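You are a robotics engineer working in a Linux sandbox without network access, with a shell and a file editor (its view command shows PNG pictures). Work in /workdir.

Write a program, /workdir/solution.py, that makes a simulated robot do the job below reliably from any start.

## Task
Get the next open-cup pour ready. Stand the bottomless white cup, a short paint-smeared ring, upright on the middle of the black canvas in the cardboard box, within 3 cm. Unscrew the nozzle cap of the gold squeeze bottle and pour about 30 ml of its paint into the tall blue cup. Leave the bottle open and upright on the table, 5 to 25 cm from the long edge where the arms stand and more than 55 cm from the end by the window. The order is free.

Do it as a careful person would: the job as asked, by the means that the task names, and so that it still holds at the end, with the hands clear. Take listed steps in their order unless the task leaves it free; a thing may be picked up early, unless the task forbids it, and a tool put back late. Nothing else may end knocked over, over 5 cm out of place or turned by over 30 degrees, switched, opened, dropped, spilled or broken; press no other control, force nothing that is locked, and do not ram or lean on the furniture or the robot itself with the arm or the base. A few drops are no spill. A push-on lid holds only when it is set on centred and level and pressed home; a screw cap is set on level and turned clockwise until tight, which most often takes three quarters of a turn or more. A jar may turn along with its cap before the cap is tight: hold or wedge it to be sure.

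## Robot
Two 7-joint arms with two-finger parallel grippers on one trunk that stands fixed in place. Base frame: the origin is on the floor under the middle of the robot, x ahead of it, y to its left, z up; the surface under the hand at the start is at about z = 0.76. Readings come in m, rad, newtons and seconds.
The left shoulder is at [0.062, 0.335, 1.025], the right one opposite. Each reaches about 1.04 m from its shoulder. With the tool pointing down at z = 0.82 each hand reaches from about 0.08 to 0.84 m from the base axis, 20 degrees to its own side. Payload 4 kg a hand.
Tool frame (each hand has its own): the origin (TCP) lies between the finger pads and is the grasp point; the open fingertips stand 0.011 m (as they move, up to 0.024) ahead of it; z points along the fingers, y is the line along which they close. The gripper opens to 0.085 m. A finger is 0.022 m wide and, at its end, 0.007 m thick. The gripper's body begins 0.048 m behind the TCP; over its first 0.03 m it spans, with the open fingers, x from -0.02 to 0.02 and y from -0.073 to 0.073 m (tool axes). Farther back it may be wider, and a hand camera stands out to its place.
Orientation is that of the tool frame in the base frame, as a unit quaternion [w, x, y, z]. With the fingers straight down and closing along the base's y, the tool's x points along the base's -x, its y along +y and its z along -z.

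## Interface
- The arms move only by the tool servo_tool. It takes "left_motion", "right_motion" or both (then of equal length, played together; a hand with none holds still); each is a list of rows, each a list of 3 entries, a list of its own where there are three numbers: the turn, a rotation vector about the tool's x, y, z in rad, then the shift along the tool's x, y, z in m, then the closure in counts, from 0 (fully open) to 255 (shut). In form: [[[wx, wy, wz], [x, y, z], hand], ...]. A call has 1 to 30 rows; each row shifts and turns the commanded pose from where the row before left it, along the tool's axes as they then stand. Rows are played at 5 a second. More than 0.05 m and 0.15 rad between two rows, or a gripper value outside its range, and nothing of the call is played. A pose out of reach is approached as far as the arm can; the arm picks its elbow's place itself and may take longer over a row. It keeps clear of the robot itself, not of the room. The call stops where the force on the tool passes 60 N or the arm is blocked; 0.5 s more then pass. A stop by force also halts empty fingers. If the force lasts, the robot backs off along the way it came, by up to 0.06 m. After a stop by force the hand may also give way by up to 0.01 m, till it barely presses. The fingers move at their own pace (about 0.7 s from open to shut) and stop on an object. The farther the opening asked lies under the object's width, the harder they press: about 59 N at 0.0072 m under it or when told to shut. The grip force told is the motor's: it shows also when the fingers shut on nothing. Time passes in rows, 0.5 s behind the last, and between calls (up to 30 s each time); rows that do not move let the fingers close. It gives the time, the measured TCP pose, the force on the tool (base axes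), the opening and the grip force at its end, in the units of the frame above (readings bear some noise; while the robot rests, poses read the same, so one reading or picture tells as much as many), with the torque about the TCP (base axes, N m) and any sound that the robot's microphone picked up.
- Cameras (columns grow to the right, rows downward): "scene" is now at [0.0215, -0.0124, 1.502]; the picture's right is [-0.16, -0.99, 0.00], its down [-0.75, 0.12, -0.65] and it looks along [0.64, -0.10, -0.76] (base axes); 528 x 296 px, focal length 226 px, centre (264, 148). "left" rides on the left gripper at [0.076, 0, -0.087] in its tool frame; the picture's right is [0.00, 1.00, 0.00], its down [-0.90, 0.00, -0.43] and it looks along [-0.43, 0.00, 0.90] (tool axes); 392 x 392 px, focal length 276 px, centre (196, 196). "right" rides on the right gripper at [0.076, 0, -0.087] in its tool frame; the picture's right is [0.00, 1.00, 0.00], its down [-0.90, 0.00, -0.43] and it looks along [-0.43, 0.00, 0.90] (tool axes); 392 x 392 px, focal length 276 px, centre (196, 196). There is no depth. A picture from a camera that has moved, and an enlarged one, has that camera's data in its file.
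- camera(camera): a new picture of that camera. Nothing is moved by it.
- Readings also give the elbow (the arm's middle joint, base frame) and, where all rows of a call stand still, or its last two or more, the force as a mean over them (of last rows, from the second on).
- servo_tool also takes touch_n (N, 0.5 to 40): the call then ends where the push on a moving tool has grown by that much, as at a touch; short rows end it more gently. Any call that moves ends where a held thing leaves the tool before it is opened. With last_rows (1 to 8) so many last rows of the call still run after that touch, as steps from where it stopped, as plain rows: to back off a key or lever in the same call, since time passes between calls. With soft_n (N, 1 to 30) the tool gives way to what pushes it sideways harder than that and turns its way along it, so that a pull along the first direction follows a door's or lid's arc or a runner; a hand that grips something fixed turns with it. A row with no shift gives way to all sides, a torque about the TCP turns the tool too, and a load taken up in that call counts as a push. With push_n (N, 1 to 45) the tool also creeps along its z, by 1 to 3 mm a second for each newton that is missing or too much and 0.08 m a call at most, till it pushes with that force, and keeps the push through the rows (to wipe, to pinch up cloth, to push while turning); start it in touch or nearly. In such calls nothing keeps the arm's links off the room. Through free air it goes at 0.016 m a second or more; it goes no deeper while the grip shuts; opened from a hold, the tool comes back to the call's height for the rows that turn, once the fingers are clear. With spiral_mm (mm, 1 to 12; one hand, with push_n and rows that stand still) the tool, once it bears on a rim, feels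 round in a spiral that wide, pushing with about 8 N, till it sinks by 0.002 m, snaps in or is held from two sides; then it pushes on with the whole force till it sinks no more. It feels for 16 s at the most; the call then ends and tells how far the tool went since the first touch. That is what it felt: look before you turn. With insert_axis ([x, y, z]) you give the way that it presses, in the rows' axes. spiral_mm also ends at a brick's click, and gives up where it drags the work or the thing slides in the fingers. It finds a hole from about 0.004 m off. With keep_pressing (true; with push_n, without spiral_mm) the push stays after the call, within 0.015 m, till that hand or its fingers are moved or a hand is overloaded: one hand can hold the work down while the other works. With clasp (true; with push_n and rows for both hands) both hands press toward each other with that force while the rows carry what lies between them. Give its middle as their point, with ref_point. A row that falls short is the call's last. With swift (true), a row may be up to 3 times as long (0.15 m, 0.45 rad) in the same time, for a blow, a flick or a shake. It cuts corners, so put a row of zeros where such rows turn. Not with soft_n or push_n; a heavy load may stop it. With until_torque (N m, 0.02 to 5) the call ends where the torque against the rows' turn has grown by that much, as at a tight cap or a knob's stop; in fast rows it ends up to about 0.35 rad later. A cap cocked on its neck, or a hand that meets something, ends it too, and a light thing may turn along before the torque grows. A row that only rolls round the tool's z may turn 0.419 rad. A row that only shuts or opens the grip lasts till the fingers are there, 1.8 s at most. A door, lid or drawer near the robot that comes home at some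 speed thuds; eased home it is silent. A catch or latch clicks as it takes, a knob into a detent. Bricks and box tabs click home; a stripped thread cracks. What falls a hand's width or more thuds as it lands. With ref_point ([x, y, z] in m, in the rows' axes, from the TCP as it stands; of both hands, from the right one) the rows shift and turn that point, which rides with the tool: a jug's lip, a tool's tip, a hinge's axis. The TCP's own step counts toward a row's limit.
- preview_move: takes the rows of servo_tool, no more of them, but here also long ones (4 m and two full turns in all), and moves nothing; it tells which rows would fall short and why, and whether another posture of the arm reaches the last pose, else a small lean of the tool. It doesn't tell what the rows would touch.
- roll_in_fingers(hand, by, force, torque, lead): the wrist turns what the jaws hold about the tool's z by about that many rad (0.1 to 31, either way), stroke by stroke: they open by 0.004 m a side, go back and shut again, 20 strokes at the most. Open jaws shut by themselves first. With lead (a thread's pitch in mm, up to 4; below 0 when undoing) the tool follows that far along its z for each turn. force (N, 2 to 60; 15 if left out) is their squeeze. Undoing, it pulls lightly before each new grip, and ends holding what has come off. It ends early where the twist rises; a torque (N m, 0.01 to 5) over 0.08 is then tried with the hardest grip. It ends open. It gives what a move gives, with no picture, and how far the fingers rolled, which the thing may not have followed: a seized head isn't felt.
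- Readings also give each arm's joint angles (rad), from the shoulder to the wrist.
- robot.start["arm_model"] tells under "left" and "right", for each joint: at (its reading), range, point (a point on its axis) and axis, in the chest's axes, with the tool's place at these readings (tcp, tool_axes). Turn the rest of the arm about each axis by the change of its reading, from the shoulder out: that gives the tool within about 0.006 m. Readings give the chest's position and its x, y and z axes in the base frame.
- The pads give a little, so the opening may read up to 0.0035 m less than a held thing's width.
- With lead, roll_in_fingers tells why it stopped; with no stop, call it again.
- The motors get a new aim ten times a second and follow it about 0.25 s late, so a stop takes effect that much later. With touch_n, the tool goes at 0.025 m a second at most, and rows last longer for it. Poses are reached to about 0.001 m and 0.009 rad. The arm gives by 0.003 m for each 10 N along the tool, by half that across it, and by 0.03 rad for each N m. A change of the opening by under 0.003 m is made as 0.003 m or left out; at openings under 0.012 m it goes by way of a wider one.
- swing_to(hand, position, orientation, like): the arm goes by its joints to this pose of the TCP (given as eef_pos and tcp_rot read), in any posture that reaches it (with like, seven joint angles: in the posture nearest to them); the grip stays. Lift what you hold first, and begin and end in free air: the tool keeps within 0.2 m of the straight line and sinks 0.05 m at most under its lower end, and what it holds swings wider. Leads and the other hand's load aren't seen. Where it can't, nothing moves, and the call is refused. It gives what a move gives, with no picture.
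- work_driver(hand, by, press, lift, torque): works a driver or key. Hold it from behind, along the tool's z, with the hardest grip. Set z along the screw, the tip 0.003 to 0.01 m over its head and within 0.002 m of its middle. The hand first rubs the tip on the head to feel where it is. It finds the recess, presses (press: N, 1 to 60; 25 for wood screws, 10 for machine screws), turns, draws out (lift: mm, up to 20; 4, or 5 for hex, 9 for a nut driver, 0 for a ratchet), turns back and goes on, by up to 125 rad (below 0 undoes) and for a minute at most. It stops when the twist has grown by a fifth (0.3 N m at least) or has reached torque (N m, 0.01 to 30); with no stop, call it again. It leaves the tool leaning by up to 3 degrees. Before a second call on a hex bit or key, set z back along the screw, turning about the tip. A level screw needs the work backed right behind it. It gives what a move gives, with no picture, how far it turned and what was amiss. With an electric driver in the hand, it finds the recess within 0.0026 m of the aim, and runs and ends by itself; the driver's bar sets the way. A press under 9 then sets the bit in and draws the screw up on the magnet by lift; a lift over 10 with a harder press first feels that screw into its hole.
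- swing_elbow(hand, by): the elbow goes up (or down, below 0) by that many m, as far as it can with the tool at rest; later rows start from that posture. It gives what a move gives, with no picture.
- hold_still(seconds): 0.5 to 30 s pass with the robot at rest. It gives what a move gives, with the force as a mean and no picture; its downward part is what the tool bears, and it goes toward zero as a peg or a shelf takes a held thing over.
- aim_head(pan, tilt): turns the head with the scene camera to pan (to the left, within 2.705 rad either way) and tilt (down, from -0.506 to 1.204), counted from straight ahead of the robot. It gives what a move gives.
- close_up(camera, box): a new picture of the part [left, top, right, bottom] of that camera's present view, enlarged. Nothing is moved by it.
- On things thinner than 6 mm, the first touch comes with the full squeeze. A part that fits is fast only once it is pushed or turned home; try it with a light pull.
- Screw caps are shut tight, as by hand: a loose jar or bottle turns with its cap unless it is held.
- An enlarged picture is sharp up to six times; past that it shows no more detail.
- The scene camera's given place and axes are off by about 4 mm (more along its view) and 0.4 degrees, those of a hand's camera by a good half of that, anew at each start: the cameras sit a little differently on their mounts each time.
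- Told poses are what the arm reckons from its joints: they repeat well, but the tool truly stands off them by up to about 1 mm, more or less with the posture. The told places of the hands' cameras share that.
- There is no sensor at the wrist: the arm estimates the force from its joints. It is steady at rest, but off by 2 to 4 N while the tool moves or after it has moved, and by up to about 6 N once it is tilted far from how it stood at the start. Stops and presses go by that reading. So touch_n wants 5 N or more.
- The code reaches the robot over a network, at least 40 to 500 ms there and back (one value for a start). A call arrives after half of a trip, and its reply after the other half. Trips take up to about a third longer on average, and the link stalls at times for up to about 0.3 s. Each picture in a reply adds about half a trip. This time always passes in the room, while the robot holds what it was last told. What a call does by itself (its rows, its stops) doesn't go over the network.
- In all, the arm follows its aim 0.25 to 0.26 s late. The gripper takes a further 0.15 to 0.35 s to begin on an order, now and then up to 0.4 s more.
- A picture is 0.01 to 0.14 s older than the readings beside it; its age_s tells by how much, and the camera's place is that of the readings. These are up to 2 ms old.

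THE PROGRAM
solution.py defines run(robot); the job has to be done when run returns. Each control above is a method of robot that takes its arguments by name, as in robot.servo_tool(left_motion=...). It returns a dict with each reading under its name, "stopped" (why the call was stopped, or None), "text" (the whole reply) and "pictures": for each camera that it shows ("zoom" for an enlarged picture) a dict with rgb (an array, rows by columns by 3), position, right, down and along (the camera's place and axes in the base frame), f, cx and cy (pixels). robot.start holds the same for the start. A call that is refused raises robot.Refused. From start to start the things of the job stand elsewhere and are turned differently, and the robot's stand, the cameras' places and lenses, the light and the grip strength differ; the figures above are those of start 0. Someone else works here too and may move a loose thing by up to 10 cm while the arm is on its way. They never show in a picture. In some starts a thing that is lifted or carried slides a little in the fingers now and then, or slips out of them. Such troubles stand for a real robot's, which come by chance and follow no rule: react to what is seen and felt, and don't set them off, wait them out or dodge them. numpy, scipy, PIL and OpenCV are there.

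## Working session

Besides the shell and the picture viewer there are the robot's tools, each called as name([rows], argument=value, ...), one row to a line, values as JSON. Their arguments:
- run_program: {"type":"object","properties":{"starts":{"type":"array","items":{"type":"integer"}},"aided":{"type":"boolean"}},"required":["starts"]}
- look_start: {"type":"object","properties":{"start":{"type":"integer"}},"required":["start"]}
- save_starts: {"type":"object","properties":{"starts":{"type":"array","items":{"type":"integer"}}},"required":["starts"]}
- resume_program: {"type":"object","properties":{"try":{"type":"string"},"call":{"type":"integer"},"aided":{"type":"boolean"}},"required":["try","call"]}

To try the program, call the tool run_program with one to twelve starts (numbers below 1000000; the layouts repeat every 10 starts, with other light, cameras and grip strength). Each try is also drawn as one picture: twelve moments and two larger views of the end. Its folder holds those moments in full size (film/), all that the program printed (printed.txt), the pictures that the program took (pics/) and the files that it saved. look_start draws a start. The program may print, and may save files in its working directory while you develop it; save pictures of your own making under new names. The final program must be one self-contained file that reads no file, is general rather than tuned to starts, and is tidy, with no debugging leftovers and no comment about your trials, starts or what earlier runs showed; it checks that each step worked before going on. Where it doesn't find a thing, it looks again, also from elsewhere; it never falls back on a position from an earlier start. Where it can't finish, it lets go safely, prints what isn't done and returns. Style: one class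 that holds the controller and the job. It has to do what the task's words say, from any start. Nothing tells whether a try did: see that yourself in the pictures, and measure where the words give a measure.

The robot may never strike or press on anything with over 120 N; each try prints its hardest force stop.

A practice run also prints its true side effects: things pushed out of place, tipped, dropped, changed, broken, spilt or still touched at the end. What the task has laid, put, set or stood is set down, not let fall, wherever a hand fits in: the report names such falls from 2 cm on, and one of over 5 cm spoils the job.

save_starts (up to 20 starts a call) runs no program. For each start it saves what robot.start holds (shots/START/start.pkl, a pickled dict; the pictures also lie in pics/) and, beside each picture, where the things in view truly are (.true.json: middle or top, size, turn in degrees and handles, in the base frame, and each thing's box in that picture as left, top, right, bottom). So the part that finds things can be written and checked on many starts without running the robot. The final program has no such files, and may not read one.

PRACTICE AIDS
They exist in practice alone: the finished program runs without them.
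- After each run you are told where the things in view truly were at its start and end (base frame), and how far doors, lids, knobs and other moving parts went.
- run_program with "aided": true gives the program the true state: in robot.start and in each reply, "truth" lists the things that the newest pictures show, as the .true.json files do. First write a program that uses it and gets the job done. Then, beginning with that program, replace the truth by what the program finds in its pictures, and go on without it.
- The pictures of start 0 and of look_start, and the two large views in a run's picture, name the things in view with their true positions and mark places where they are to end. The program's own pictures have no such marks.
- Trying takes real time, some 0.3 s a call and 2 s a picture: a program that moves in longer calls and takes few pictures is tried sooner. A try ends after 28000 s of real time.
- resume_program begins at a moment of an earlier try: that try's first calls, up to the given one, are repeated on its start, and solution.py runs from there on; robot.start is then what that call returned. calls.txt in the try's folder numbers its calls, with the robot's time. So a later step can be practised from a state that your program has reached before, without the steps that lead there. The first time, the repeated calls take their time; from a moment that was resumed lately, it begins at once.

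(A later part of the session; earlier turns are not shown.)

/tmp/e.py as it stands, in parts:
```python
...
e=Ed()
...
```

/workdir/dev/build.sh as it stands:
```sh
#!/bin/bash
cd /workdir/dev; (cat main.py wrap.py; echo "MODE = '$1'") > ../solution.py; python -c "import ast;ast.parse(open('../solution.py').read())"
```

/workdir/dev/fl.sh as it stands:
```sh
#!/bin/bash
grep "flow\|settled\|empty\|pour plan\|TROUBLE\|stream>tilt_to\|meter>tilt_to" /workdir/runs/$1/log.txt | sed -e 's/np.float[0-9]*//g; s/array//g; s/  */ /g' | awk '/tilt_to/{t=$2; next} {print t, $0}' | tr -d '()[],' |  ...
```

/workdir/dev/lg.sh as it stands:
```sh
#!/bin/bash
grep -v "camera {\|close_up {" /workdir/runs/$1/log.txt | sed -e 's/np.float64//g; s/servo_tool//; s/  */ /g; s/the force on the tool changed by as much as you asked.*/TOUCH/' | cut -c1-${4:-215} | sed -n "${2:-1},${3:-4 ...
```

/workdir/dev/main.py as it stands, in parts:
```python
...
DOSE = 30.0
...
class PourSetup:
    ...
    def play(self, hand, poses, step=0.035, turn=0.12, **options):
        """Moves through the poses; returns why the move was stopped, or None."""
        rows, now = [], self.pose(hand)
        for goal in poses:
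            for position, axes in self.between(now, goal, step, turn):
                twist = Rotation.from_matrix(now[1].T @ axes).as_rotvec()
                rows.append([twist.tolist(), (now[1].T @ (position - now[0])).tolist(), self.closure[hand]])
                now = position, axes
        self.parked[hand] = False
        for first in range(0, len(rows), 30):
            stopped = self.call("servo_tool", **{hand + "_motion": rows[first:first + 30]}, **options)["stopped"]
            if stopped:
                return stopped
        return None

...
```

```bash
cd /workdir/dev; for s in 70 71 72 73 74 75 76 77 78 79; do echo == $s; ./fl.sh 017_start$s | grep -v "flow [0-9.]* 0.0 0.0" | awk '/flow/{printf "%s:%s/%s(%s) ", $1,$3,$4,$5; next} /settled/{print "-> " $3}' ; done
```

```text
== 70
202.8:97.5/5.9(2.75) 203.9:96.9/14.6(6.97) 204.9:92.9/15.9(4.83) 205.9:90.3/16.0(0.7) 207.0:91.5/16.0(0.04) 208.0:92.7/16.0(0.0) 209.1:93.9/16.0(0.0) 210.1:95.1/16.3(0.14) 211.2:96.3/16.0(0.0) 212.3:97.5/16.0(0.0) 213.3:98.7/18.4(1.13) 214.3:99.8/17.3(0.66) 215.4:101.0/20.5(1.05) 216.4:101.8/25.0(3.64) -> 28.7
== 71
235.2:95.0/2.8(0.99) 236.6:96.2/5.5(1.96) 238.0:96.4/9.3(2.32) 239.4:96.3/13.4(2.82) 240.9:95.7/16.0(2.32) 242.3:95.6/16.0(0.91) 243.7:96.8/16.9(0.33) 245.1:98.0/17.3(0.45) 246.4:99.2/22.8(2.17) 247.8:98.4/26.5(3.42) -> 26.7
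256.2:98.4/26.2(0.0) 257.6:99.4/26.3(0.09) 259.1:100.4/25.1(0.0) 260.4:101.4/27.3(0.33) 261.8:102.0/30.0(1.79) -> 35.3
== 72
191.1:95.0/0.7(0.39) 192.1:96.2/4.7(2.49) 193.2:95.9/8.1(3.5) 194.1:94.6/11.9(3.6) 195.1:93.2/13.8(3.02) 196.0:92.4/15.2(1.74) 197.1:92.9/15.8(0.95) 198.1:94.1/16.0(0.38) 199.1:95.3/16.0(0.11) 200.0:96.5/16.0(0.0) 201.0:97.7/15.9(0.0) 201.9:98.9/18.8(1.43) 202.9:99.6/21.6(2.99) 203.8:98.3/22.0(1.73) 204.8:98.2/26.6(2.64) -> 27.9
== 73
198.7:95.0/4.4(1.77) 199.9:95.4/7.9(3.42) 201.0:94.2/11.5(3.08) 202.2:93.3/14.4(2.81) 203.3:92.7/15.5(1.76) 204.4:93.2/16.0(0.74) 205.6:94.4/16.0(0.21) 206.8:95.6/16.0(0.0) 207.9:96.8/16.0(0.0) 209.0:98.0/18.0(0.89) 210.2:99.2/22.9(3.04) 211.3:97.5/25.9(3.46) -> 27.6
== 74
213.9:95.0/2.3(1.2) 214.9:96.0/5.9(3.1) 215.8:95.1/8.5(3.27) 216.8:94.0/11.4(2.92) 217.8:93.3/13.1(2.3) 218.8:93.2/15.0(1.78) 219.8:93.6/15.6(1.22) 220.7:94.6/16.0(0.53) 221.7:95.8/16.0(0.22) 222.6:97.0/16.0(0.0) 223.6:98.2/16.1(0.04) 224.5:99.4/17.9(1.0) 225.5:100.6/25.4(4.94) -> 27.8
== 75
212.5:95.0/2.5(1.23) 213.5:96.0/6.4(3.05) 214.5:95.1/10.9(4.2) 215.6:93.1/14.6(3.89) 216.7:91.4/16.0(2.3) 217.8:91.3/16.0(0.63) 218.9:92.5/16.0(0.0) 219.9:93.7/16.0(0.0) 221.0:94.9/16.0(0.0) 222.0:96.1/16.0(0.0) 223.1:97.3/20.0(1.93) 224.2:97.4/21.2(2.37) 225.3:96.8/26.8(3.07) -> 28.7
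== 76
251.3:92.5/0.1(0.03) 252.9:95.0/4.8(1.39) 254.6:95.8/10.1(3.03) 256.3:95.0/15.9(3.27) 258.1:93.9/16.0(1.66) 259.8:94.4/16.0(0.02) 261.5:95.6/16.0(0.0) 263.2:96.8/19.2(0.95) 265.1:98.0/21.1(1.41) 266.8:98.4/27.2(2.18) -> 29.1
== 77
217.7:95.0/1.5(0.71) 218.8:96.2/7.5(3.39) 219.8:95.0/10.5(4.34) 220.9:92.9/12.6(2.44) 222.0:92.6/13.8(1.49) 223.1:93.3/13.7(0.52) 224.1:94.5/14.3(0.25) 225.2:95.7/14.9(0.58) 226.2:96.9/16.0(0.79) 227.3:98.1/17.9(1.42) 228.4:98.9/19.9(1.79) 229.9:99.1/23.4(2.13) 231.0:98.3/26.9(2.66) -> 29.3
== 78
209.5:95.0/2.6(1.04) 210.8:96.2/7.4(2.83) 212.1:95.5/14.1(4.42) 213.5:93.3/16.0(3.18) 214.8:92.3/16.0(0.72) 216.0:93.5/17.6(0.64) 217.3:94.7/16.0(0.0) 218.6:95.9/18.9(0.51) 219.8:97.1/19.2(1.29) 221.1:98.0/22.6(1.49) 222.4:98.0/25.8(2.54) -> 26.7
230.4:98.0/27.3(0.0) 231.7:99.0/26.8(0.0) 232.9:100.0/28.8(0.58) -> 36.2
== 79
234.3:92.5/0.5(0.19) 235.5:93.7/4.6(1.94) 236.7:94.0/7.6(2.99) 238.0:93.2/10.6(2.37) 239.3:93.0/13.0(2.04) 240.4:93.2/14.7(1.73) 241.7:93.6/16.0(1.26) 242.9:94.6/16.3(0.62) 244.1:95.8/18.2(0.9) 245.3:97.0/19.5(1.34) 246.7:97.7/25.8(2.99) -> 27.7
```

View /workdir/runs/017_start77/film.png

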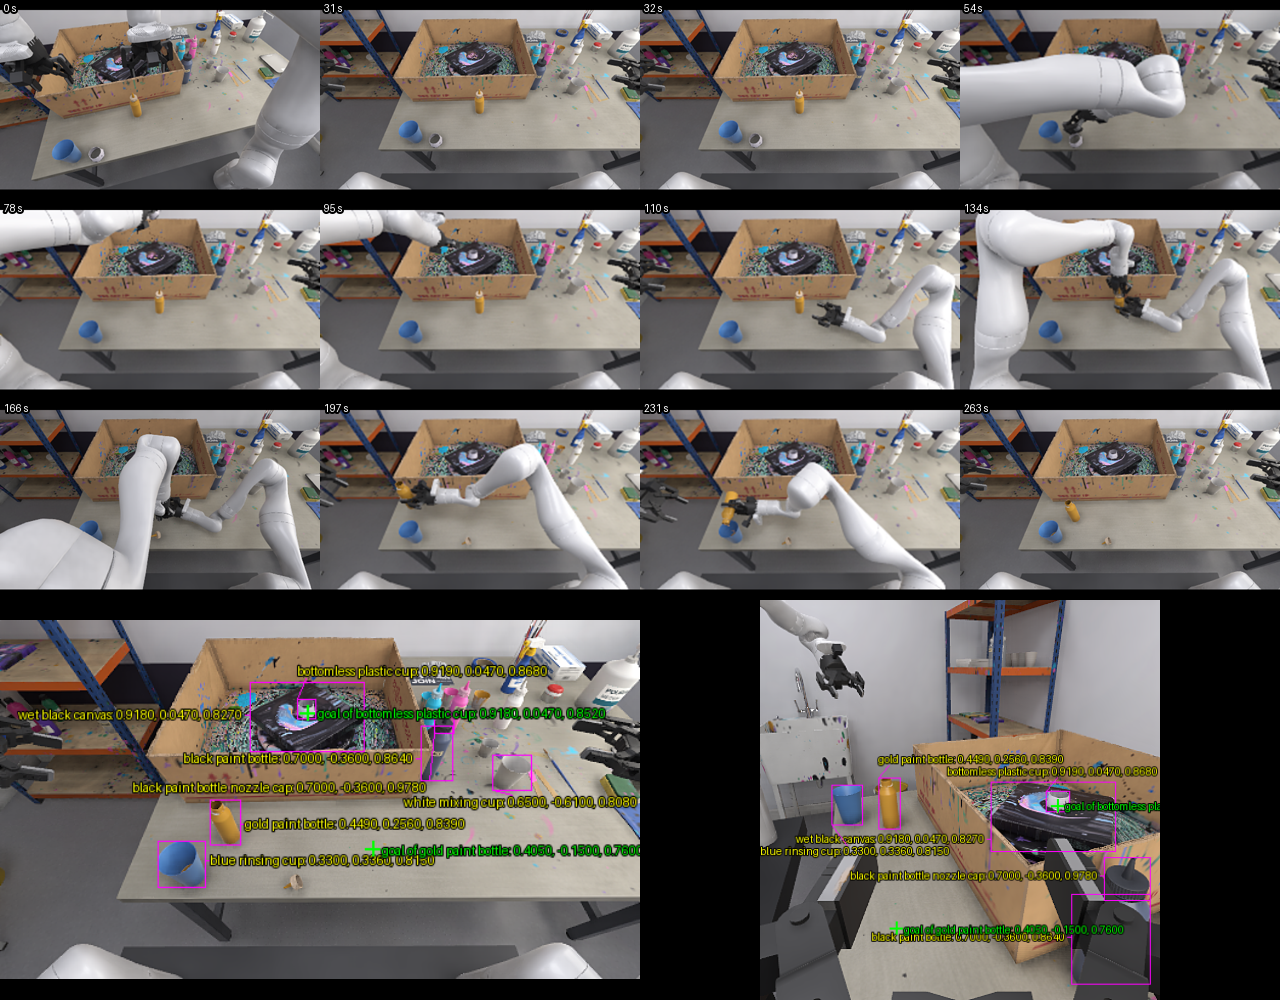

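```bash
cd /workdir/runs; ls | tr '\n' ' '; echo; grep -l "left the tool" */log.txt | while read f; do echo "== $f"; grep -B4 -A3 "left the tool" $f | sed -e 's/np.float64//g; s/servo_tool//; s/  */ /g; s/q \[[^]]*\]//' | cut -c1-200; done | head -150
```

```text
002_start0 003_start0 004_start0 005_start0 006_start0 007_start0 008_start0 009_start21 009_start27 010_start0 011_start21 011_start24 011_start26 011_start27 012_start30 012_start31 012_start32 012_start33 012_start34 012_start35 012_start36 012_start37 012_start38 012_start39 013_start31 013_start32 013_start33 013_start35 013_start36 013_start38 013_start40 013_start41 013_start42 013_start43 013_start44 013_start45 014_start40 014_start42 014_start43 014_start48 015_start51 015_start54 015_start55 015_start56 015_start57 015_start59 016_start60 016_start61 016_start62 016_start63 016_start65 016_start68 017_start70 017_start71 017_start72 017_start73 017_start74 017_start75 017_start76 017_start77 017_start78 017_start79 
== 011_start24/log.txt
22 56.4 pick_ring>track>look camera {'camera': 'left'}
 spot ring [0.5578 0.1611] [0.9] err [ 3.7996 -1.9481] true [0.554 0.163 0.779]
23 57.4 place_ring>pick_ring>move left [0.5008, 0.1513, 0.8254]  el 1.3171 F [-0.3, 2.7, -1.4] op 0.0851 0.0 
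24 60.8 place_ring>pick_ring left [0.5581, 0.1617, 0.7848]  el 1.2761 F [-1.1, 1.8, -0.2] op 0.0851 0.0 
25 63.2 pick_ring>take>grip left [0.5578, 0.1617, 0.785]  el 1.2761 F [-1.2, 1.8, 0.1] op 0.0562 4.4 stopped in row 1 (left hand): the held thing left the tool; the commanded pose is now the measured 
26 63.2 place_ring>pick_ring>look camera {'camera': 'left'}
 MOVED bottomless plastic cup [0.555, 0.162, 0.779] -> [0.555, 0.161, 0.845] tilt 0
27 65.1 place_ring>pick_ring>move left [0.5578, 0.1615, 0.8506]  el 1.3379 F [0.5, 2.5, -2.1] op 0.0559 4.2 
== 011_start26/log.txt
 choose put the ring down [((0.058), (0.003))] [0.4034 0.04 0.785 ] of 16
 MOVED bottomless plastic cup [0.451, 0.114, 1.094] -> [0.405, 0.04, 1.093] tilt 0
61 76.4 put_aside>move left [0.404, 0.0396, 1.099]  el 1.4401 F [-0.8, 2.5, 0.8] op 0.0569 5.2 
 MOVED bottomless plastic cup [0.405, 0.04, 1.093] -> [0.406, 0.039, 0.779] tilt 0
62 79.8 put_aside>set_down>move left [0.4039, 0.0399, 0.8217]  el 1.3359 F [-0.1, -0.6, 3.8] op 0.0551 0.1 stopped in row 15 (left hand): the held thing left the tool; the commanded pose is now the me
63 79.8 look camera {'camera': 'scene'}
64 79.8 look camera {'camera': 'left'}
65 79.8 look camera {'camera': 'right'}
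== 012_start31/log.txt
27 55.0 look>picture camera {'camera': 'scene'}
28 55.0 look>picture camera {'camera': 'left'}
29 55.0 look>picture camera {'camera': 'right'}
 MOVED bottomless plastic cup [0.44, 0.026, 0.779] -> [0.432, 0.017, 0.779] tilt 0
30 57.6 park>lift_clear>move left [0.4397, 0.0274, 0.9368]  el 1.4062 F [-0.3, -1.3, 1.5] op 0.0552 0.1 stopped in row 5 (left hand): the held thing left the tool; the commanded pose is now the measur
31 59.1 pick_ring>survey>aim_head aim_head {'pan': 0.0, 'tilt': 0.92}
32 59.1 survey>look>picture camera {'camera': 'scene'}
 spot ring [0.5832 0.0245] [0.52, 0.81, 0.52, 0.38] err [151.1547 7.4922] true [0.432 0.017 0.779]
== 012_start32/log.txt
30 54.9 swing>swing>swing swing_to left [0.6401, 0.1075, 1.1199]  el 1.434 F [1.3, 1.4, 0.1] op 0.0568 5.8 
31 54.9 refine_canvas>look>picture camera {'camera': 'left'}
 canvas [ 0.915 -0.002] [ 0.5694 42.6667] err [-2. 1.]
 MOVED bottomless plastic cup [0.642, 0.107, 1.114] -> [0.708, 0.08, 1.067] tilt 1
32 56.3 place_ring>move left [0.7078, 0.0796, 1.0752]  el 1.4069 F [0.1, 0.8, -0.5] op 0.0563 3.9 stopped in row 4 (left hand): the held thing left the tool; the commanded pose is now the measured one
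TROUBLE the left hand did not get where it should (stopped in row 4 (left hand): the held thing left the tool; the commanded pose is now the measured one)
33 56.3 look>picture camera {'camera': 'scene'}
34 56.3 look>picture camera {'camera': 'left'}
35 56.3 look>picture camera {'camera': 'right'}
== 012_start33/log.txt
24 52.1 place_ring>pick_ring>move left [0.3826, 0.334, 1.1]  el 1.4449 F [2.3, -1.1, -0.9] op 0.0567 4.6 
 MOVED bottomless plastic cup [0.383, 0.334, 1.094] -> [0.383, 0.335, 1.064] tilt 15
25 54.0 place_ring>lift_clear>move left [0.3836, 0.3338, 1.1198]  el 1.4461 F [1.3, -1.5, -2.2] op 0.0585 1.6 
 MOVED bottomless plastic cup [0.383, 0.335, 1.064] -> [0.43, 0.177, 0.79] tilt 98
26 55.0 place_ring>swing swing_to left [0.3836, 0.3346, 1.1197]  el 1.4461 F [1.1, -0.8, -1.6] op 0.0549 0.0 stopped (left hand): the held thing left the tool; the commanded pose is now the measured o
 SOUND heard: thud
TROUBLE the ring slipped out of the fingers
27 55.0 look>picture camera {'camera': 'scene'}
== 012_start36/log.txt
 MOVED bottomless plastic cup [0.446, 0.112, 1.107] -> [0.609, 0.019, 1.26] tilt 33
27 72.8 place_ring>swing>swing swing_to left [0.6082, 0.0248, 1.2726]  el 1.4429 F [0.0, -1.1, -0.8] op 0.0554 3.0 
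28 ['place_ring', 'swing', 'swing'] REFUSED swing_to was refused: it found no way there; nothing moved
 MOVED bottomless plastic cup [0.609, 0.019, 1.26] -> [0.629, 0.046, 0.801] tilt 83
29 75.9 swing>swing>swing swing_to left [0.6055, 0.0206, 1.2369]  el 1.444 F [-0.4, -2.9, -0.4] op 0.0547 0.0 stopped (left hand): the held thing left the tool; the commanded pose is now the measured 
 SOUND heard: thud
TROUBLE the ring slipped out of the fingers
 MOVED bottomless plastic cup [0.629, 0.046, 0.801] -> [0.628, 0.046, 0.796] tilt 98
== 017_start77/log.txt
63 163.7 glance>look>picture camera {'camera': 'scene'}
 spot cup [0.3286 0.3396] [0.74] err [-1.3915 3.6455] true [0.33 0.336 0.815]
 choose put the cap down [((0.062), (0.005))] [0.3326 0. 0.7835] of 28
 MOVED gold paint bottle nozzle cap [0.503, 0.0, 0.975] -> [0.328, 0.024, 0.797] tilt 67
64 165.8 open_bottle>put_aside>move left [0.3327, -0.0002, 0.9748]  el 1.358 F [3.0, 1.7, 1.1] op 0.0 28.1 stopped in row 5 (left hand): the held thing left the tool; the commanded pose is now the mea
 SOUND heard: thud
TROUBLE the cap slipped out of the fingers
 MOVED gold paint bottle nozzle cap [0.328, 0.024, 0.797] -> [0.319, 0.042, 0.781] tilt 125
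```

```bash
cd /workdir/dev; ./e <<'E'
e.rep('if self.poured + 0.5 + 1.8 * rate > DOSE or', 'if self.poured + 2 + 0.6 * rate > DOSE or')
e.rep('np.clip((DOSE - self.poured) / 5, 1.0, 2.2)', 'np.clip((DOSE - self.poured) / 5, 0.5, 2.2)')
E
./build.sh ring; for f in ../runs/01[37]_*/log.txt; do echo $f $(grep -o "REL [-0-9]* [-0-9]* [-0-9]*" $f | uniq | cut -c4- | tr '\n' '|'); done
```

```text
../runs/013_start31/log.txt -1 -0 9| -0 -0 9| -1 -0 10| -1 1 10| -1 -0 11| -1 -0 10|
../runs/013_start32/log.txt -1 0 10| -1 0 11| -2 0 10| -1 -0 10| -1 0 10| -1 -0 10| -1 0 10| -1 -0 10|
../runs/013_start33/log.txt -2 0 10| -2 1 10| -2 1 11| -2 1 10| -2 0 10| -2 1 10|
../runs/013_start35/log.txt -3 1 7| -4 1 7| -6 1 9| -6 0 9| -7 1 9| -8 1 10| -9 0 10| -8 0 9|
../runs/013_start36/log.txt -1 -1 10| -1 -0 10| -1 1 10| -0 0 10| -1 0 11| -0 0 10| 0 0 10| -0 1 11|
../runs/013_start38/log.txt -3 -1 8| -2 -0 8| -2 -1 8| -3 -0 8| -2 0 7| -2 -1 7|
../runs/013_start40/log.txt -0 -0 11| -0 0 11| -1 0 11| -3 -0 12| -4 -0 14| -4 0 14| -3 1 13|
../runs/013_start41/log.txt -3 -1 8| -2 -0 8| -3 -0 9| -3 -1 8| -2 -0 8| -3 0 8| -2 -1 8|
../runs/013_start42/log.txt 1 0 11| 1 -0 12| 2 0 11| 1 -0 11| 2 -1 11| 2 -0 12| 1 -0 12| 1 -1 11|
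../runs/013_start43/log.txt 1 -0 12| 2 -1 12| 2 -0 12| 2 0 12| 2 -0 13| 2 -0 12|
../runs/013_start44/log.txt -4 1 7| -5 1 7| -4 1 7| -5 1 8| -4 1 7| -4 2 7|
../runs/013_start45/log.txt -1 -1 10| -0 0 10| -2 -0 11| -1 -0 11| -2 0 12| -2 -0 12| -2 -1 12|
../runs/017_start70/log.txt -2 0 9| -3 -0 9| -4 -0 11| -4 0 10| -5 0 11| -4 -0 11| -5 -0 11| -4 -0 11|
../runs/017_start71/log.txt -1 -0 10| 0 -1 9| -1 -0 9| -0 1 9| -1 1 9| -1 1 10|
../runs/017_start72/log.txt -1 0 10| -2 0 9| -1 0 9| -1 1 9| -1 -0 9| -1 1 9| -1 0 10| -1 0 9|
../runs/017_start73/log.txt -1 0 9| -1 -1 9| -1 -0 10| -1 0 9| -1 -0 10| -2 -0 9| -1 -0 9|
../runs/017_start74/log.txt -5 1 7| -4 2 7| -5 2 7| -4 1 7|
../runs/017_start75/log.txt -0 0 11| -0 -0 10| -1 0 10| -0 0 11| 0 1 11| -0 0 11| -0 0 10|
../runs/017_start76/log.txt -1 2 9| -1 1 8| -0 2 9| -1 1 9| -1 0 8| -1 1 8| -0 0 9| -0 1 9|
../runs/017_start77/log.txt -3 -0 9| -2 -1 9| -3 -0 11| -4 0 10| -4 -0 11| -3 -0 10|
../runs/017_start78/log.txt 2 1 13| 2 -0 13| 2 1 14| 1 0 14| 2 1 14| 1 1 14|
../runs/017_start79/log.txt -0 1 10| -0 0 10| 1 1 10| -0 0 10| 0 0 10| -1 0 11| 0 1 11| -1 0 11|
```

run_program(starts=[80,81,82,83,84,85,86,87,88,89,90,91], aided=true)

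```text
start 80: the program ran to its end; ended at 82 s after 40 calls; force stops 0; side effects: none; picture: runs/018_start80/film.png
truly, at the start (base frame, m): bottomless plastic cup middle [0.386, 0.329, 0.779], turned -85.0 degrees; wet black canvas middle [0.918, 0.047, 0.827], turned -48.0 degrees; gold paint bottle middle [0.437, -0.163, 0.839], turned 25.0 degrees; blue rinsing cup middle [0.44, 0.029, 0.815], turned -139.0 degrees; table front edge top [0.405, -0.15, 0.76], turned -90.0 degrees; gold paint bottle nozzle cap middle [0.437, -0.163, 0.928], turned 25.0 degrees
truly, at the end (base frame, m): bottomless plastic cup middle [0.912, 0.047, 0.868], turned -33.0 degrees; wet black canvas middle [0.917, 0.047, 0.827], turned -49.0 degrees; gold paint bottle middle [0.437, -0.163, 0.839], turned 25.0 degrees; blue rinsing cup middle [0.44, 0.029, 0.815], turned -139.0 degrees; table front edge top [0.405, -0.15, 0.76], turned -90.0 degrees; black paint bottle nozzle cap middle [0.7, -0.502, 0.978], turned -105.0 degrees; gold paint bottle nozzle cap middle [0.437, -0.163, 0.928], turned 25.0 degrees; cardboard splash box middle [0.897, 0.075, 0.871], turned -90.0 degrees; black paint bottle middle [0.7, -0.502, 0.864], turned -105.0 degrees; white mixing cup middle [0.65, -0.61, 0.808], turned -90.0 degrees; paint spinner middle [0.9, 0.05, 0.795], turned to -0.9 degrees (shut 0.0, open 360.0)
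truly, parts that move: paint spinner turns from 0 (shut) to 360 (open) degrees: -0 at the start, -0.9 to -0 on the way, -0.9 at the end
True

start 81: the program ran to its end; ended at 83 s after 41 calls; force stops 0; side effects: none; picture: runs/018_start81/film.png
truly, at the start (base frame, m): bottomless plastic cup middle [0.442, 0.029, 0.779], turned 128.0 degrees; wet black canvas middle [0.917, -0.053, 0.827], turned -48.0 degrees; gold paint bottle middle [0.447, -0.452, 0.839], turned 21.0 degrees; blue rinsing cup middle [0.371, -0.135, 0.815], turned 165.0 degrees; table front edge top [0.405, -0.25, 0.76], turned -90.0 degrees; gold paint bottle nozzle cap middle [0.447, -0.452, 0.928], turned 21.0 degrees; cardboard splash box middle [0.897, -0.025, 0.871], turned -90.0 degrees; black paint bottle nozzle cap middle [0.7, -0.609, 0.978], turned -105.0 degrees
truly, at the end (base frame, m): bottomless plastic cup middle [0.909, -0.048, 0.868], turned -177.0 degrees; wet black canvas middle [0.918, -0.053, 0.827], turned -48.0 degrees; gold paint bottle middle [0.447, -0.452, 0.839], turned 21.0 degrees; blue rinsing cup middle [0.371, -0.135, 0.815], turned 165.0 degrees; table front edge top [0.405, -0.25, 0.76], turned -90.0 degrees; gold paint bottle nozzle cap middle [0.447, -0.452, 0.928], turned 21.0 degrees; black paint bottle nozzle cap middle [0.7, -0.609, 0.978], turned -105.0 degrees; cardboard splash box middle [0.897, -0.025, 0.871], turned -90.0 degrees; black paint bottle middle [0.7, -0.609, 0.864], turned -105.0 degrees; paint spinner middle [0.9, -0.05, 0.795], turned to 0.2 degrees (shut 0.0, open 360.0)
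truly, parts that move: paint spinner turns from 0 (shut) to 360 (open) degrees: -0 at the start, -0 to 0.2 on the way, 0.2 at the end
True

start 82: the program ran to its end; ended at 84 s after 40 calls; force stops 0; side effects: none; picture: runs/018_start82/film.png
truly, at the start (base frame, m): bottomless plastic cup middle [0.467, 0.422, 0.779], turned -177.0 degrees; wet black canvas middle [0.917, -0.003, 0.827], turned -48.0 degrees; gold paint bottle middle [0.458, -0.101, 0.839], turned 74.0 degrees; blue rinsing cup middle [0.322, 0.12, 0.815], turned -85.0 degrees; table front edge top [0.405, -0.2, 0.76], turned -90.0 degrees; gold paint bottle nozzle cap middle [0.458, -0.101, 0.928], turned 74.0 degrees; black paint bottle nozzle cap middle [0.7, -0.457, 0.978], turned -105.0 degrees
truly, at the end (base frame, m): bottomless plastic cup middle [0.917, -0.002, 0.868], turned -152.0 degrees; wet black canvas middle [0.917, -0.005, 0.827], turned -52.0 degrees; gold paint bottle middle [0.458, -0.101, 0.839], turned 74.0 degrees; blue rinsing cup middle [0.322, 0.12, 0.815], turned -85.0 degrees; table front edge top [0.405, -0.2, 0.76], turned -90.0 degrees; black paint bottle nozzle cap middle [0.7, -0.457, 0.978], turned -105.0 degrees; gold paint bottle nozzle cap middle [0.458, -0.101, 0.928], turned 74.0 degrees; cardboard splash box middle [0.897, 0.025, 0.871], turned -90.0 degrees; black paint bottle middle [0.7, -0.457, 0.864], turned -105.0 degrees; paint spinner middle [0.9, 0.0, 0.795], turned to -3.9 degrees (shut 0.0, open 360.0)
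truly, parts that move: paint spinner turns from 0 (shut) to 360 (open) degrees: -0 at the start, -3.9 to -0 on the way, -3.9 at the end
True

start 83: the program ran to its end; ended at 90 s after 41 calls; force stops 0; side effects: none; picture: runs/018_start83/film.png
truly, at the start (base frame, m): bottomless plastic cup middle [0.384, 0.336, 0.779], turned 76.0 degrees; wet black canvas middle [0.918, 0.047, 0.827], turned -48.0 degrees; gold paint bottle middle [0.362, -0.232, 0.839], turned 98.0 degrees; blue rinsing cup middle [0.388, 0.067, 0.815], turned 172.0 degrees; table front edge top [0.405, -0.15, 0.76], turned -90.0 degrees; gold paint bottle nozzle cap middle [0.362, -0.232, 0.928], turned 98.0 degrees; black paint bottle nozzle cap middle [0.661, -0.45, 0.978], turned -105.0 degrees
truly, at the end (base frame, m): bottomless plastic cup middle [0.917, 0.05, 0.868], turned 127.0 degrees; wet black canvas middle [0.918, 0.047, 0.827], turned -48.0 degrees; gold paint bottle middle [0.362, -0.232, 0.839], turned 98.0 degrees; blue rinsing cup middle [0.388, 0.067, 0.815], turned 172.0 degrees; table front edge top [0.405, -0.15, 0.76], turned -90.0 degrees; black paint bottle nozzle cap middle [0.661, -0.45, 0.978], turned -105.0 degrees; gold paint bottle nozzle cap middle [0.362, -0.232, 0.928], turned 98.0 degrees; black paint bottle middle [0.661, -0.45, 0.864], turned -105.0 degrees; cardboard splash box middle [0.897, 0.075, 0.871], turned -90.0 degrees; white mixing cup middle [0.65, -0.61, 0.808], turned -90.0 degrees; paint spinner middle [0.9, 0.05, 0.795], turned to 0.1 degrees (shut 0.0, open 360.0)
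truly, parts that move: paint spinner turns from 0 (shut) to 360 (open) degrees: -0 at the start, -0 to 0.1 on the way, 0.1 at the end
True

start 84: the program ran to its end; ended at 99 s after 38 calls; force stops 0; side effects: none; picture: runs/018_start84/film.png
truly, at the start (base frame, m): bottomless plastic cup middle [0.554, 0.163, 0.779], turned -152.0 degrees; wet black canvas middle [0.968, -0.003, 0.827], turned -48.0 degrees; gold paint bottle middle [0.404, -0.318, 0.839], turned -131.0 degrees; blue rinsing cup middle [0.38, -0.013, 0.815], turned -179.0 degrees; table front edge top [0.455, -0.2, 0.76], turned -90.0 degrees; gold paint bottle nozzle cap middle [0.404, -0.318, 0.928], turned -131.0 degrees; black paint bottle nozzle cap middle [0.75, -0.448, 0.978], turned -105.0 degrees
truly, at the end (base frame, m): bottomless plastic cup middle [0.975, 0.001, 0.868], turned 179.0 degrees; wet black canvas middle [0.968, -0.003, 0.827], turned -47.0 degrees; gold paint bottle middle [0.404, -0.318, 0.839], turned -131.0 degrees; blue rinsing cup middle [0.38, -0.013, 0.815], turned -179.0 degrees; table front edge top [0.455, -0.2, 0.76], turned -90.0 degrees; gold paint bottle nozzle cap middle [0.404, -0.318, 0.928], turned -131.0 degrees; black paint bottle nozzle cap middle [0.75, -0.448, 0.978], turned -105.0 degrees; cardboard splash box middle [0.947, 0.025, 0.871], turned -90.0 degrees; paint spinner middle [0.95, 0.0, 0.795], turned to 0.4 degrees (shut 0.0, open 360.0); black paint bottle middle [0.75, -0.448, 0.864], turned -105.0 degrees
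truly, parts that move: paint spinner turns from 0 (shut) to 360 (open) degrees: -0 at the start, -0.2 to 0.4 on the way, 0.4 at the end
True

start 85: the program ran to its end; ended at 81 s after 42 calls; force stops 0; side effects: none; picture: runs/018_start85/film.png
truly, at the start (base frame, m): bottomless plastic cup middle [0.288, 0.269, 0.779], turned -170.0 degrees; wet black canvas middle [0.867, -0.053, 0.827], turned -48.0 degrees; gold paint bottle middle [0.413, -0.493, 0.839], turned 146.0 degrees; blue rinsing cup middle [0.359, -0.11, 0.815], turned -48.0 degrees; table front edge top [0.355, -0.25, 0.76], turned -90.0 degrees; gold paint bottle nozzle cap middle [0.413, -0.493, 0.928], turned 146.0 degrees; black paint bottle nozzle cap middle [0.692, -0.55, 0.978], turned -105.0 degrees
truly, at the end (base frame, m): bottomless plastic cup middle [0.865, -0.052, 0.868], turned -100.0 degrees; wet black canvas middle [0.867, -0.053, 0.827], turned -48.0 degrees; gold paint bottle middle [0.413, -0.493, 0.839], turned 146.0 degrees; blue rinsing cup middle [0.359, -0.11, 0.815], turned -48.0 degrees; table front edge top [0.355, -0.25, 0.76], turned -90.0 degrees; gold paint bottle nozzle cap middle [0.413, -0.493, 0.928], turned 146.0 degrees; black paint bottle nozzle cap middle [0.692, -0.55, 0.978], turned -105.0 degrees; cardboard splash box middle [0.847, -0.025, 0.871], turned -90.0 degrees; black paint bottle middle [0.692, -0.55, 0.864], turned -105.0 degrees; paint spinner middle [0.85, -0.05, 0.795], turned to -0.3 degrees (shut 0.0, open 360.0)
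truly, parts that move: paint spinner turns from 0 (shut) to 360 (open) degrees: -0 at the start, -0.3 to -0 on the way, -0.3 at the end
True

start 86: the program ran to its end; ended at 90 s after 40 calls; force stops 0; side effects: none; picture: runs/018_start86/film.png
truly, at the start (base frame, m): bottomless plastic cup middle [0.449, 0.114, 0.779], turned -105.0 degrees; wet black canvas middle [0.868, 0.047, 0.827], turned -48.0 degrees; gold paint bottle middle [0.341, -0.166, 0.839], turned 20.0 degrees; blue rinsing cup middle [0.261, 0.194, 0.815], turned 112.0 degrees; table front edge top [0.355, -0.15, 0.76], turned -90.0 degrees; gold paint bottle nozzle cap middle [0.341, -0.166, 0.928], turned 20.0 degrees; black paint bottle nozzle cap middle [0.65, -0.494, 0.978], turned -105.0 degrees
truly, at the end (base frame, m): bottomless plastic cup middle [0.87, 0.049, 0.868], turned -149.0 degrees; wet black canvas middle [0.867, 0.046, 0.827], turned -50.0 degrees; gold paint bottle middle [0.341, -0.166, 0.839], turned 20.0 degrees; blue rinsing cup middle [0.261, 0.194, 0.815], turned 112.0 degrees; table front edge top [0.355, -0.15, 0.76], turned -90.0 degrees; black paint bottle nozzle cap middle [0.65, -0.494, 0.978], turned -105.0 degrees; black paint bottle middle [0.65, -0.494, 0.864], turned -105.0 degrees; gold paint bottle nozzle cap middle [0.341, -0.166, 0.928], turned 20.0 degrees; cardboard splash box middle [0.847, 0.075, 0.871], turned -90.0 degrees; white mixing cup middle [0.6, -0.61, 0.808], turned -90.0 degrees; paint spinner middle [0.85, 0.05, 0.795], turned to -2.5 degrees (shut 0.0, open 360.0)
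truly, parts that move: paint spinner turns from 0 (shut) to 360 (open) degrees: -0 at the start, -2.5 to -0 on the way, -2.5 at the end
True

start 87: the program ran to its end; ended at 94 s after 41 calls; force stops 0; side effects: none; picture: runs/018_start87/film.png
truly, at the start (base frame, m): bottomless plastic cup middle [0.311, 0.228, 0.779], turned 114.0 degrees; wet black canvas middle [0.918, 0.047, 0.827], turned -48.0 degrees; gold paint bottle middle [0.503, 0.001, 0.839], turned 133.0 degrees; blue rinsing cup middle [0.33, 0.336, 0.815], turned 85.0 degrees; table front edge top [0.405, -0.15, 0.76], turned -90.0 degrees; gold paint bottle nozzle cap middle [0.503, 0.001, 0.928], turned 133.0 degrees; black paint bottle nozzle cap middle [0.7, -0.36, 0.978], turned -105.0 degrees; black paint bottle middle [0.7, -0.36, 0.864], turned -105.0 degrees
truly, at the end (base frame, m): bottomless plastic cup middle [0.922, 0.044, 0.868], turned 26.0 degrees; wet black canvas middle [0.918, 0.047, 0.827], turned -47.0 degrees; gold paint bottle middle [0.503, 0.001, 0.839], turned 133.0 degrees; blue rinsing cup middle [0.33, 0.336, 0.815], turned 85.0 degrees; table front edge top [0.405, -0.15, 0.76], turned -90.0 degrees; gold paint bottle nozzle cap middle [0.503, 0.001, 0.928], turned 133.0 degrees; black paint bottle nozzle cap middle [0.7, -0.36, 0.978], turned -105.0 degrees; cardboard splash box middle [0.897, 0.075, 0.871], turned -90.0 degrees; black paint bottle middle [0.7, -0.36, 0.864], turned -105.0 degrees; paint spinner middle [0.9, 0.05, 0.795], turned to 0.2 degrees (shut 0.0, open 360.0); white mixing cup middle [0.65, -0.61, 0.808], turned -90.0 degrees
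truly, parts that move: paint spinner turns from 0 (shut) to 360 (open) degrees: -0 at the start, -0 to 0.2 on the way, 0.2 at the end
True

start 88: the program ran to its end; ended at 80 s after 41 calls; force stops 0; side effects: none; picture: runs/018_start88/film.png
truly, at the start (base frame, m): bottomless plastic cup middle [0.406, 0.308, 0.779], turned 42.0 degrees; wet black canvas middle [0.867, -0.003, 0.827], turned -48.0 degrees; gold paint bottle middle [0.356, -0.217, 0.839], turned 89.0 degrees; blue rinsing cup middle [0.315, -0.016, 0.815], turned 110.0 degrees; table front edge top [0.355, -0.2, 0.76], turned -90.0 degrees; gold paint bottle nozzle cap middle [0.356, -0.217, 0.928], turned 89.0 degrees; black paint bottle nozzle cap middle [0.65, -0.531, 0.978], turned -105.0 degrees; black paint bottle middle [0.65, -0.531, 0.864], turned -105.0 degrees
truly, at the end (base frame, m): bottomless plastic cup middle [0.865, -0.004, 0.868], turned 88.0 degrees; wet black canvas middle [0.867, -0.003, 0.827], turned -48.0 degrees; gold paint bottle middle [0.356, -0.217, 0.839], turned 89.0 degrees; blue rinsing cup middle [0.315, -0.016, 0.815], turned 110.0 degrees; table front edge top [0.355, -0.2, 0.76], turned -90.0 degrees; black paint bottle nozzle cap middle [0.65, -0.531, 0.978], turned -105.0 degrees; gold paint bottle nozzle cap middle [0.356, -0.217, 0.928], turned 89.0 degrees; black paint bottle middle [0.65, -0.531, 0.864], turned -105.0 degrees; cardboard splash box middle [0.847, 0.025, 0.871], turned -90.0 degrees; white mixing cup middle [0.6, -0.66, 0.808], turned -90.0 degrees; paint spinner middle [0.85, 0.0, 0.795], turned to -0.2 degrees (shut 0.0, open 360.0)
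truly, parts that move: paint spinner turns from 0 (shut) to 360 (open) degrees: -0 at the start, -0.2 to -0 on the way, -0.2 at the end
True

start 89: the program ran to its end; ended at 92 s after 40 calls; force stops 0; side effects: none; picture: runs/018_start89/film.png
truly, at the start (base frame, m): bottomless plastic cup middle [0.463, 0.165, 0.779], turned 156.0 degrees; wet black canvas middle [0.868, 0.047, 0.827], turned -48.0 degrees; gold paint bottle middle [0.33, -0.369, 0.839], turned 70.0 degrees; blue rinsing cup middle [0.456, -0.128, 0.815], turned -1.0 degrees; table front edge top [0.355, -0.15, 0.76], turned -90.0 degrees; gold paint bottle nozzle cap middle [0.33, -0.369, 0.928], turned 70.0 degrees; black paint bottle nozzle cap middle [0.562, -0.45, 0.978], turned -105.0 degrees; black paint bottle middle [0.562, -0.45, 0.864], turned -105.0 degrees
truly, at the end (base frame, m): bottomless plastic cup middle [0.864, 0.046, 0.868], turned 117.0 degrees; wet black canvas middle [0.867, 0.046, 0.827], turned -49.0 degrees; gold paint bottle middle [0.33, -0.369, 0.839], turned 70.0 degrees; blue rinsing cup middle [0.456, -0.128, 0.815], turned -1.0 degrees; table front edge top [0.355, -0.15, 0.76], turned -90.0 degrees; black paint bottle nozzle cap middle [0.562, -0.45, 0.978], turned -105.0 degrees; gold paint bottle nozzle cap middle [0.33, -0.369, 0.928], turned 70.0 degrees; black paint bottle middle [0.562, -0.45, 0.864], turned -105.0 degrees; cardboard splash box middle [0.847, 0.075, 0.871], turned -90.0 degrees; white mixing cup middle [0.6, -0.61, 0.808], turned -90.0 degrees; paint spinner middle [0.85, 0.05, 0.795], turned to -0.8 degrees (shut 0.0, open 360.0); turquoise paint bottle nozzle cap middle [0.802, -0.51,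 0.928], turned -102.0 degrees
truly, parts that move: paint spinner turns from 0 (shut) to 360 (open) degrees: -0 at the start, -0.8 to -0 on the way, -0.8 at the end
True

start 90: the program ran to its end; ended at 81 s after 41 calls; force stops 0; side effects: none; picture: runs/018_start90/film.png
truly, at the start (base frame, m): bottomless plastic cup middle [0.386, 0.329, 0.779], turned -85.0 degrees; wet black canvas middle [0.918, 0.047, 0.827], turned -48.0 degrees; gold paint bottle middle [0.437, -0.163, 0.839], turned 24.0 degrees; blue rinsing cup middle [0.44, 0.029, 0.815], turned -139.0 degrees; table front edge top [0.405, -0.15, 0.76], turned -90.0 degrees; gold paint bottle nozzle cap middle [0.437, -0.163, 0.928], turned 24.0 degrees; black paint bottle nozzle cap middle [0.7, -0.502, 0.978], turned -105.0 degrees
truly, at the end (base frame, m): bottomless plastic cup middle [0.923, 0.049, 0.868], turned -41.0 degrees; wet black canvas middle [0.917, 0.046, 0.827], turned -48.0 degrees; gold paint bottle middle [0.437, -0.163, 0.839], turned 24.0 degrees; blue rinsing cup middle [0.44, 0.029, 0.815], turned -139.0 degrees; table front edge top [0.405, -0.15, 0.76], turned -90.0 degrees; black paint bottle nozzle cap middle [0.7, -0.502, 0.978], turned -105.0 degrees; gold paint bottle nozzle cap middle [0.437, -0.163, 0.928], turned 24.0 degrees; cardboard splash box middle [0.897, 0.075, 0.871], turned -90.0 degrees; black paint bottle middle [0.7, -0.502, 0.864], turned -105.0 degrees; paint spinner middle [0.9, 0.05, 0.795], turned to -0.5 degrees (shut 0.0, open 360.0); white mixing cup middle [0.65, -0.61, 0.808], turned -90.0 degrees
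truly, parts that move: paint spinner turns from 0 (shut) to 360 (open) degrees: -0 at the start, -0.5 to -0 on the way, -0.5 at the end
True

start 91: the program ran to its end; ended at 75 s after 41 calls; force stops 0; side effects: none; picture: runs/018_start91/film.png
truly, at the start (base frame, m): bottomless plastic cup middle [0.442, 0.029, 0.779], turned 128.0 degrees; wet black canvas middle [0.918, -0.053, 0.827], turned -48.0 degrees; gold paint bottle middle [0.447, -0.452, 0.839], turned 21.0 degrees; blue rinsing cup middle [0.371, -0.135, 0.815], turned 165.0 degrees; table front edge top [0.405, -0.25, 0.76], turned -90.0 degrees; gold paint bottle nozzle cap middle [0.447, -0.452, 0.928], turned 21.0 degrees
truly, at the end (base frame, m): bottomless plastic cup middle [0.912, -0.053, 0.868], turned -179.0 degrees; wet black canvas middle [0.918, -0.053, 0.827], turned -48.0 degrees; gold paint bottle middle [0.447, -0.452, 0.839], turned 21.0 degrees; blue rinsing cup middle [0.371, -0.135, 0.815], turned 165.0 degrees; table front edge top [0.405, -0.25, 0.76], turned -90.0 degrees; gold paint bottle nozzle cap middle [0.447, -0.452, 0.928], turned 21.0 degrees; black paint bottle nozzle cap middle [0.7, -0.609, 0.978], turned -105.0 degrees; cardboard splash box middle [0.897, -0.025, 0.871], turned -90.0 degrees; black paint bottle middle [0.7, -0.609, 0.864], turned -105.0 degrees; paint spinner middle [0.9, -0.05, 0.795], turned to -0.1 degrees (shut 0.0, open 360.0)
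truly, parts that move: paint spinner turns from 0 (shut) to 360 (open) degrees: -0 at the start, -0.1 to -0 on the way, -0.1 at the end
True
```

```bash
cd /workdir/dev; for f in ../runs/018_*/log.txt; do echo $f $(grep -o "REL [-0-9]* [-0-9]* [-0-9]*" $f | uniq | cut -c4- | tr '\n' '|') $(grep "ring>take>grip" $f | tail -1 | grep -o "op [0-9.]* [0-9.]*"); done; for f in ../runs/01[4-7]_*/log.txt; do echo $f $(grep "seat" $f | grep -v check_seat | tr -d '[]' | awk '{printf "%d ", $4*1000}') cap $(grep "put_aside>set_down servo" $f | tail -1 | tr -d '[],' | awk '{print $8}'); done
```

```text
../runs/018_start80/log.txt -2 -0 9| -3 -1 9| -2 -0 9| -3 -1 9| -2 -0 10| -3 -1 9| op 0.052 25.4
../runs/018_start81/log.txt -2 0 10| -2 0 9| -2 1 9| -2 -0 9| -1 0 10| -1 0 9| -2 1 9| -1 1 9| op 0.0532 24.9
../runs/018_start82/log.txt -2 0 9| -2 -0 9| -1 0 9| -2 0 10| -2 1 9| -2 -0 10| -2 1 9| op 0.0524 23.7
../runs/018_start83/log.txt 1 0 11| 1 -0 12| -0 0 11| 1 -0 11| -0 1 11| -1 0 11| 0 -0 11| 0 0 11| op 0.0532 29.5
../runs/018_start84/log.txt -0 -1 10| -0 -0 10| -1 0 10| -1 -0 10| -0 0 11| -0 -0 10| op 0.052 23.0
../runs/018_start85/log.txt -4 0 5| -5 0 7| -6 -0 8| -5 0 8| -6 0 9| -6 1 9| -8 -0 10| -7 0 9| op 0.0517 18.6
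../runs/018_start86/log.txt -3 0 8| -2 1 8| -2 -0 8| -1 0 8| -3 1 8| -2 -0 8| -2 1 8| op 0.0516 24.7
../runs/018_start87/log.txt -2 -0 9| -5 -0 10| -5 0 10| -4 1 10| -4 2 10| -4 1 10| op 0.0528 18.4
../runs/018_start88/log.txt -2 1 10| -2 1 11| -2 0 10| -2 -0 11| -3 -0 10| -2 0 10| -2 -0 11| -2 -1 10| op 0.0508 19.1
../runs/018_start89/log.txt -0 -0 11| -1 -0 10| -1 -0 11| -0 -0 10| -1 -0 10| -1 1 10| -1 -0 10| -1 0 11| op 0.0525 25.4
../runs/018_start90/log.txt -3 -0 8| -3 -0 7| -3 -0 8| -2 -0 8| -3 -1 8| -3 -0 7| -2 -1 7| op 0.0516 26.6
../runs/018_start91/log.txt -2 -1 10| -1 -1 9| -0 -1 10| -1 -0 9| -0 -0 9| -1 -0 9| -1 -0 10| op 0.0511 23.0
../runs/014_start40/log.txt -4 -3 -3 15 16 16 15 0 -2 0 -2 -1 cap 0.7843
../runs/014_start42/log.txt -3 -2 -2 0 -3 0 0 cap 0.7835
../runs/014_start43/log.txt -6 -2 -2 -5 -2 -1 -2 cap 0.7842
../runs/014_start48/log.txt -5 -4 -4 -1 -4 -4 -2 cap 0.7842
../runs/015_start51/log.txt -4 -4 -4 -4 -4 -4 -1 -2 -1 cap 0.7842
../runs/015_start54/log.txt -4 -3 -5 -2 -2 -2 -5 -2 -2 cap 0.7831
../runs/015_start55/log.txt -5 25 -4 -3 -3 1 1 1 3 cap 0.7832
../runs/015_start56/log.txt -3 -2 -2 -2 -1 1 -2 cap 0.7844
../runs/015_start57/log.txt -1 2 -1 5 4 4 4 cap 0.7844
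../runs/015_start59/log.txt -3 -3 -3 -3 -3 0 -4 0 0 cap 0.7844
../runs/016_start60/log.txt -6 -4 -4 -1 -1 -3 3 cap 0.7839
../runs/016_start61/log.txt -4 -4 -4 -1 -1 -4 -1 -3 -1 cap 0.7845
../runs/016_start62/log.txt -4 -2 -3 0 -4 -2 -3 cap 0.7925
../runs/016_start63/log.txt -7 -3 -3 -3 -3 -3 -3 cap 0.7839
../runs/016_start65/log.txt -6 -5 -6 -4 -4 -2 -2 -3 -2 cap 0.7846
../runs/016_start68/log.txt -4 -3 -3 -1 -4 0 0 cap 0.7841
../runs/017_start70/log.txt -4 -3 -3 -3 -2 -3 0 cap 0.7831
../runs/017_start71/log.txt -5 -6 -7 -3 -3 -3 -4 -3 -4 cap 0.7848
../runs/017_start72/log.txt -5 -4 -4 -4 -5 -4 -4 cap 0.7847
../runs/017_start73/log.txt -3 -2 -2 1 -3 1 1 cap 0.7837
../runs/017_start74/log.txt -6 -7 -7 -6 -6 -7 -6 -6 -8 cap 0.7834
../runs/017_start75/log.txt 23 -6 -9 -4 -4 -4 -5 -4 -4 cap 0.7843
../runs/017_start76/log.txt -3 -2 -2 -2 -2 1 -2 cap 0.7847
../runs/017_start77/log.txt -4 -3 -3 -3 -1 2 3 4 cap
../runs/017_start78/log.txt -6 -3 -3 -3 -3 -2 -3 cap 0.7834
../runs/017_start79/log.txt -4 -5 -4 -3 -3 0 -4 0 0 cap 0.7842
```

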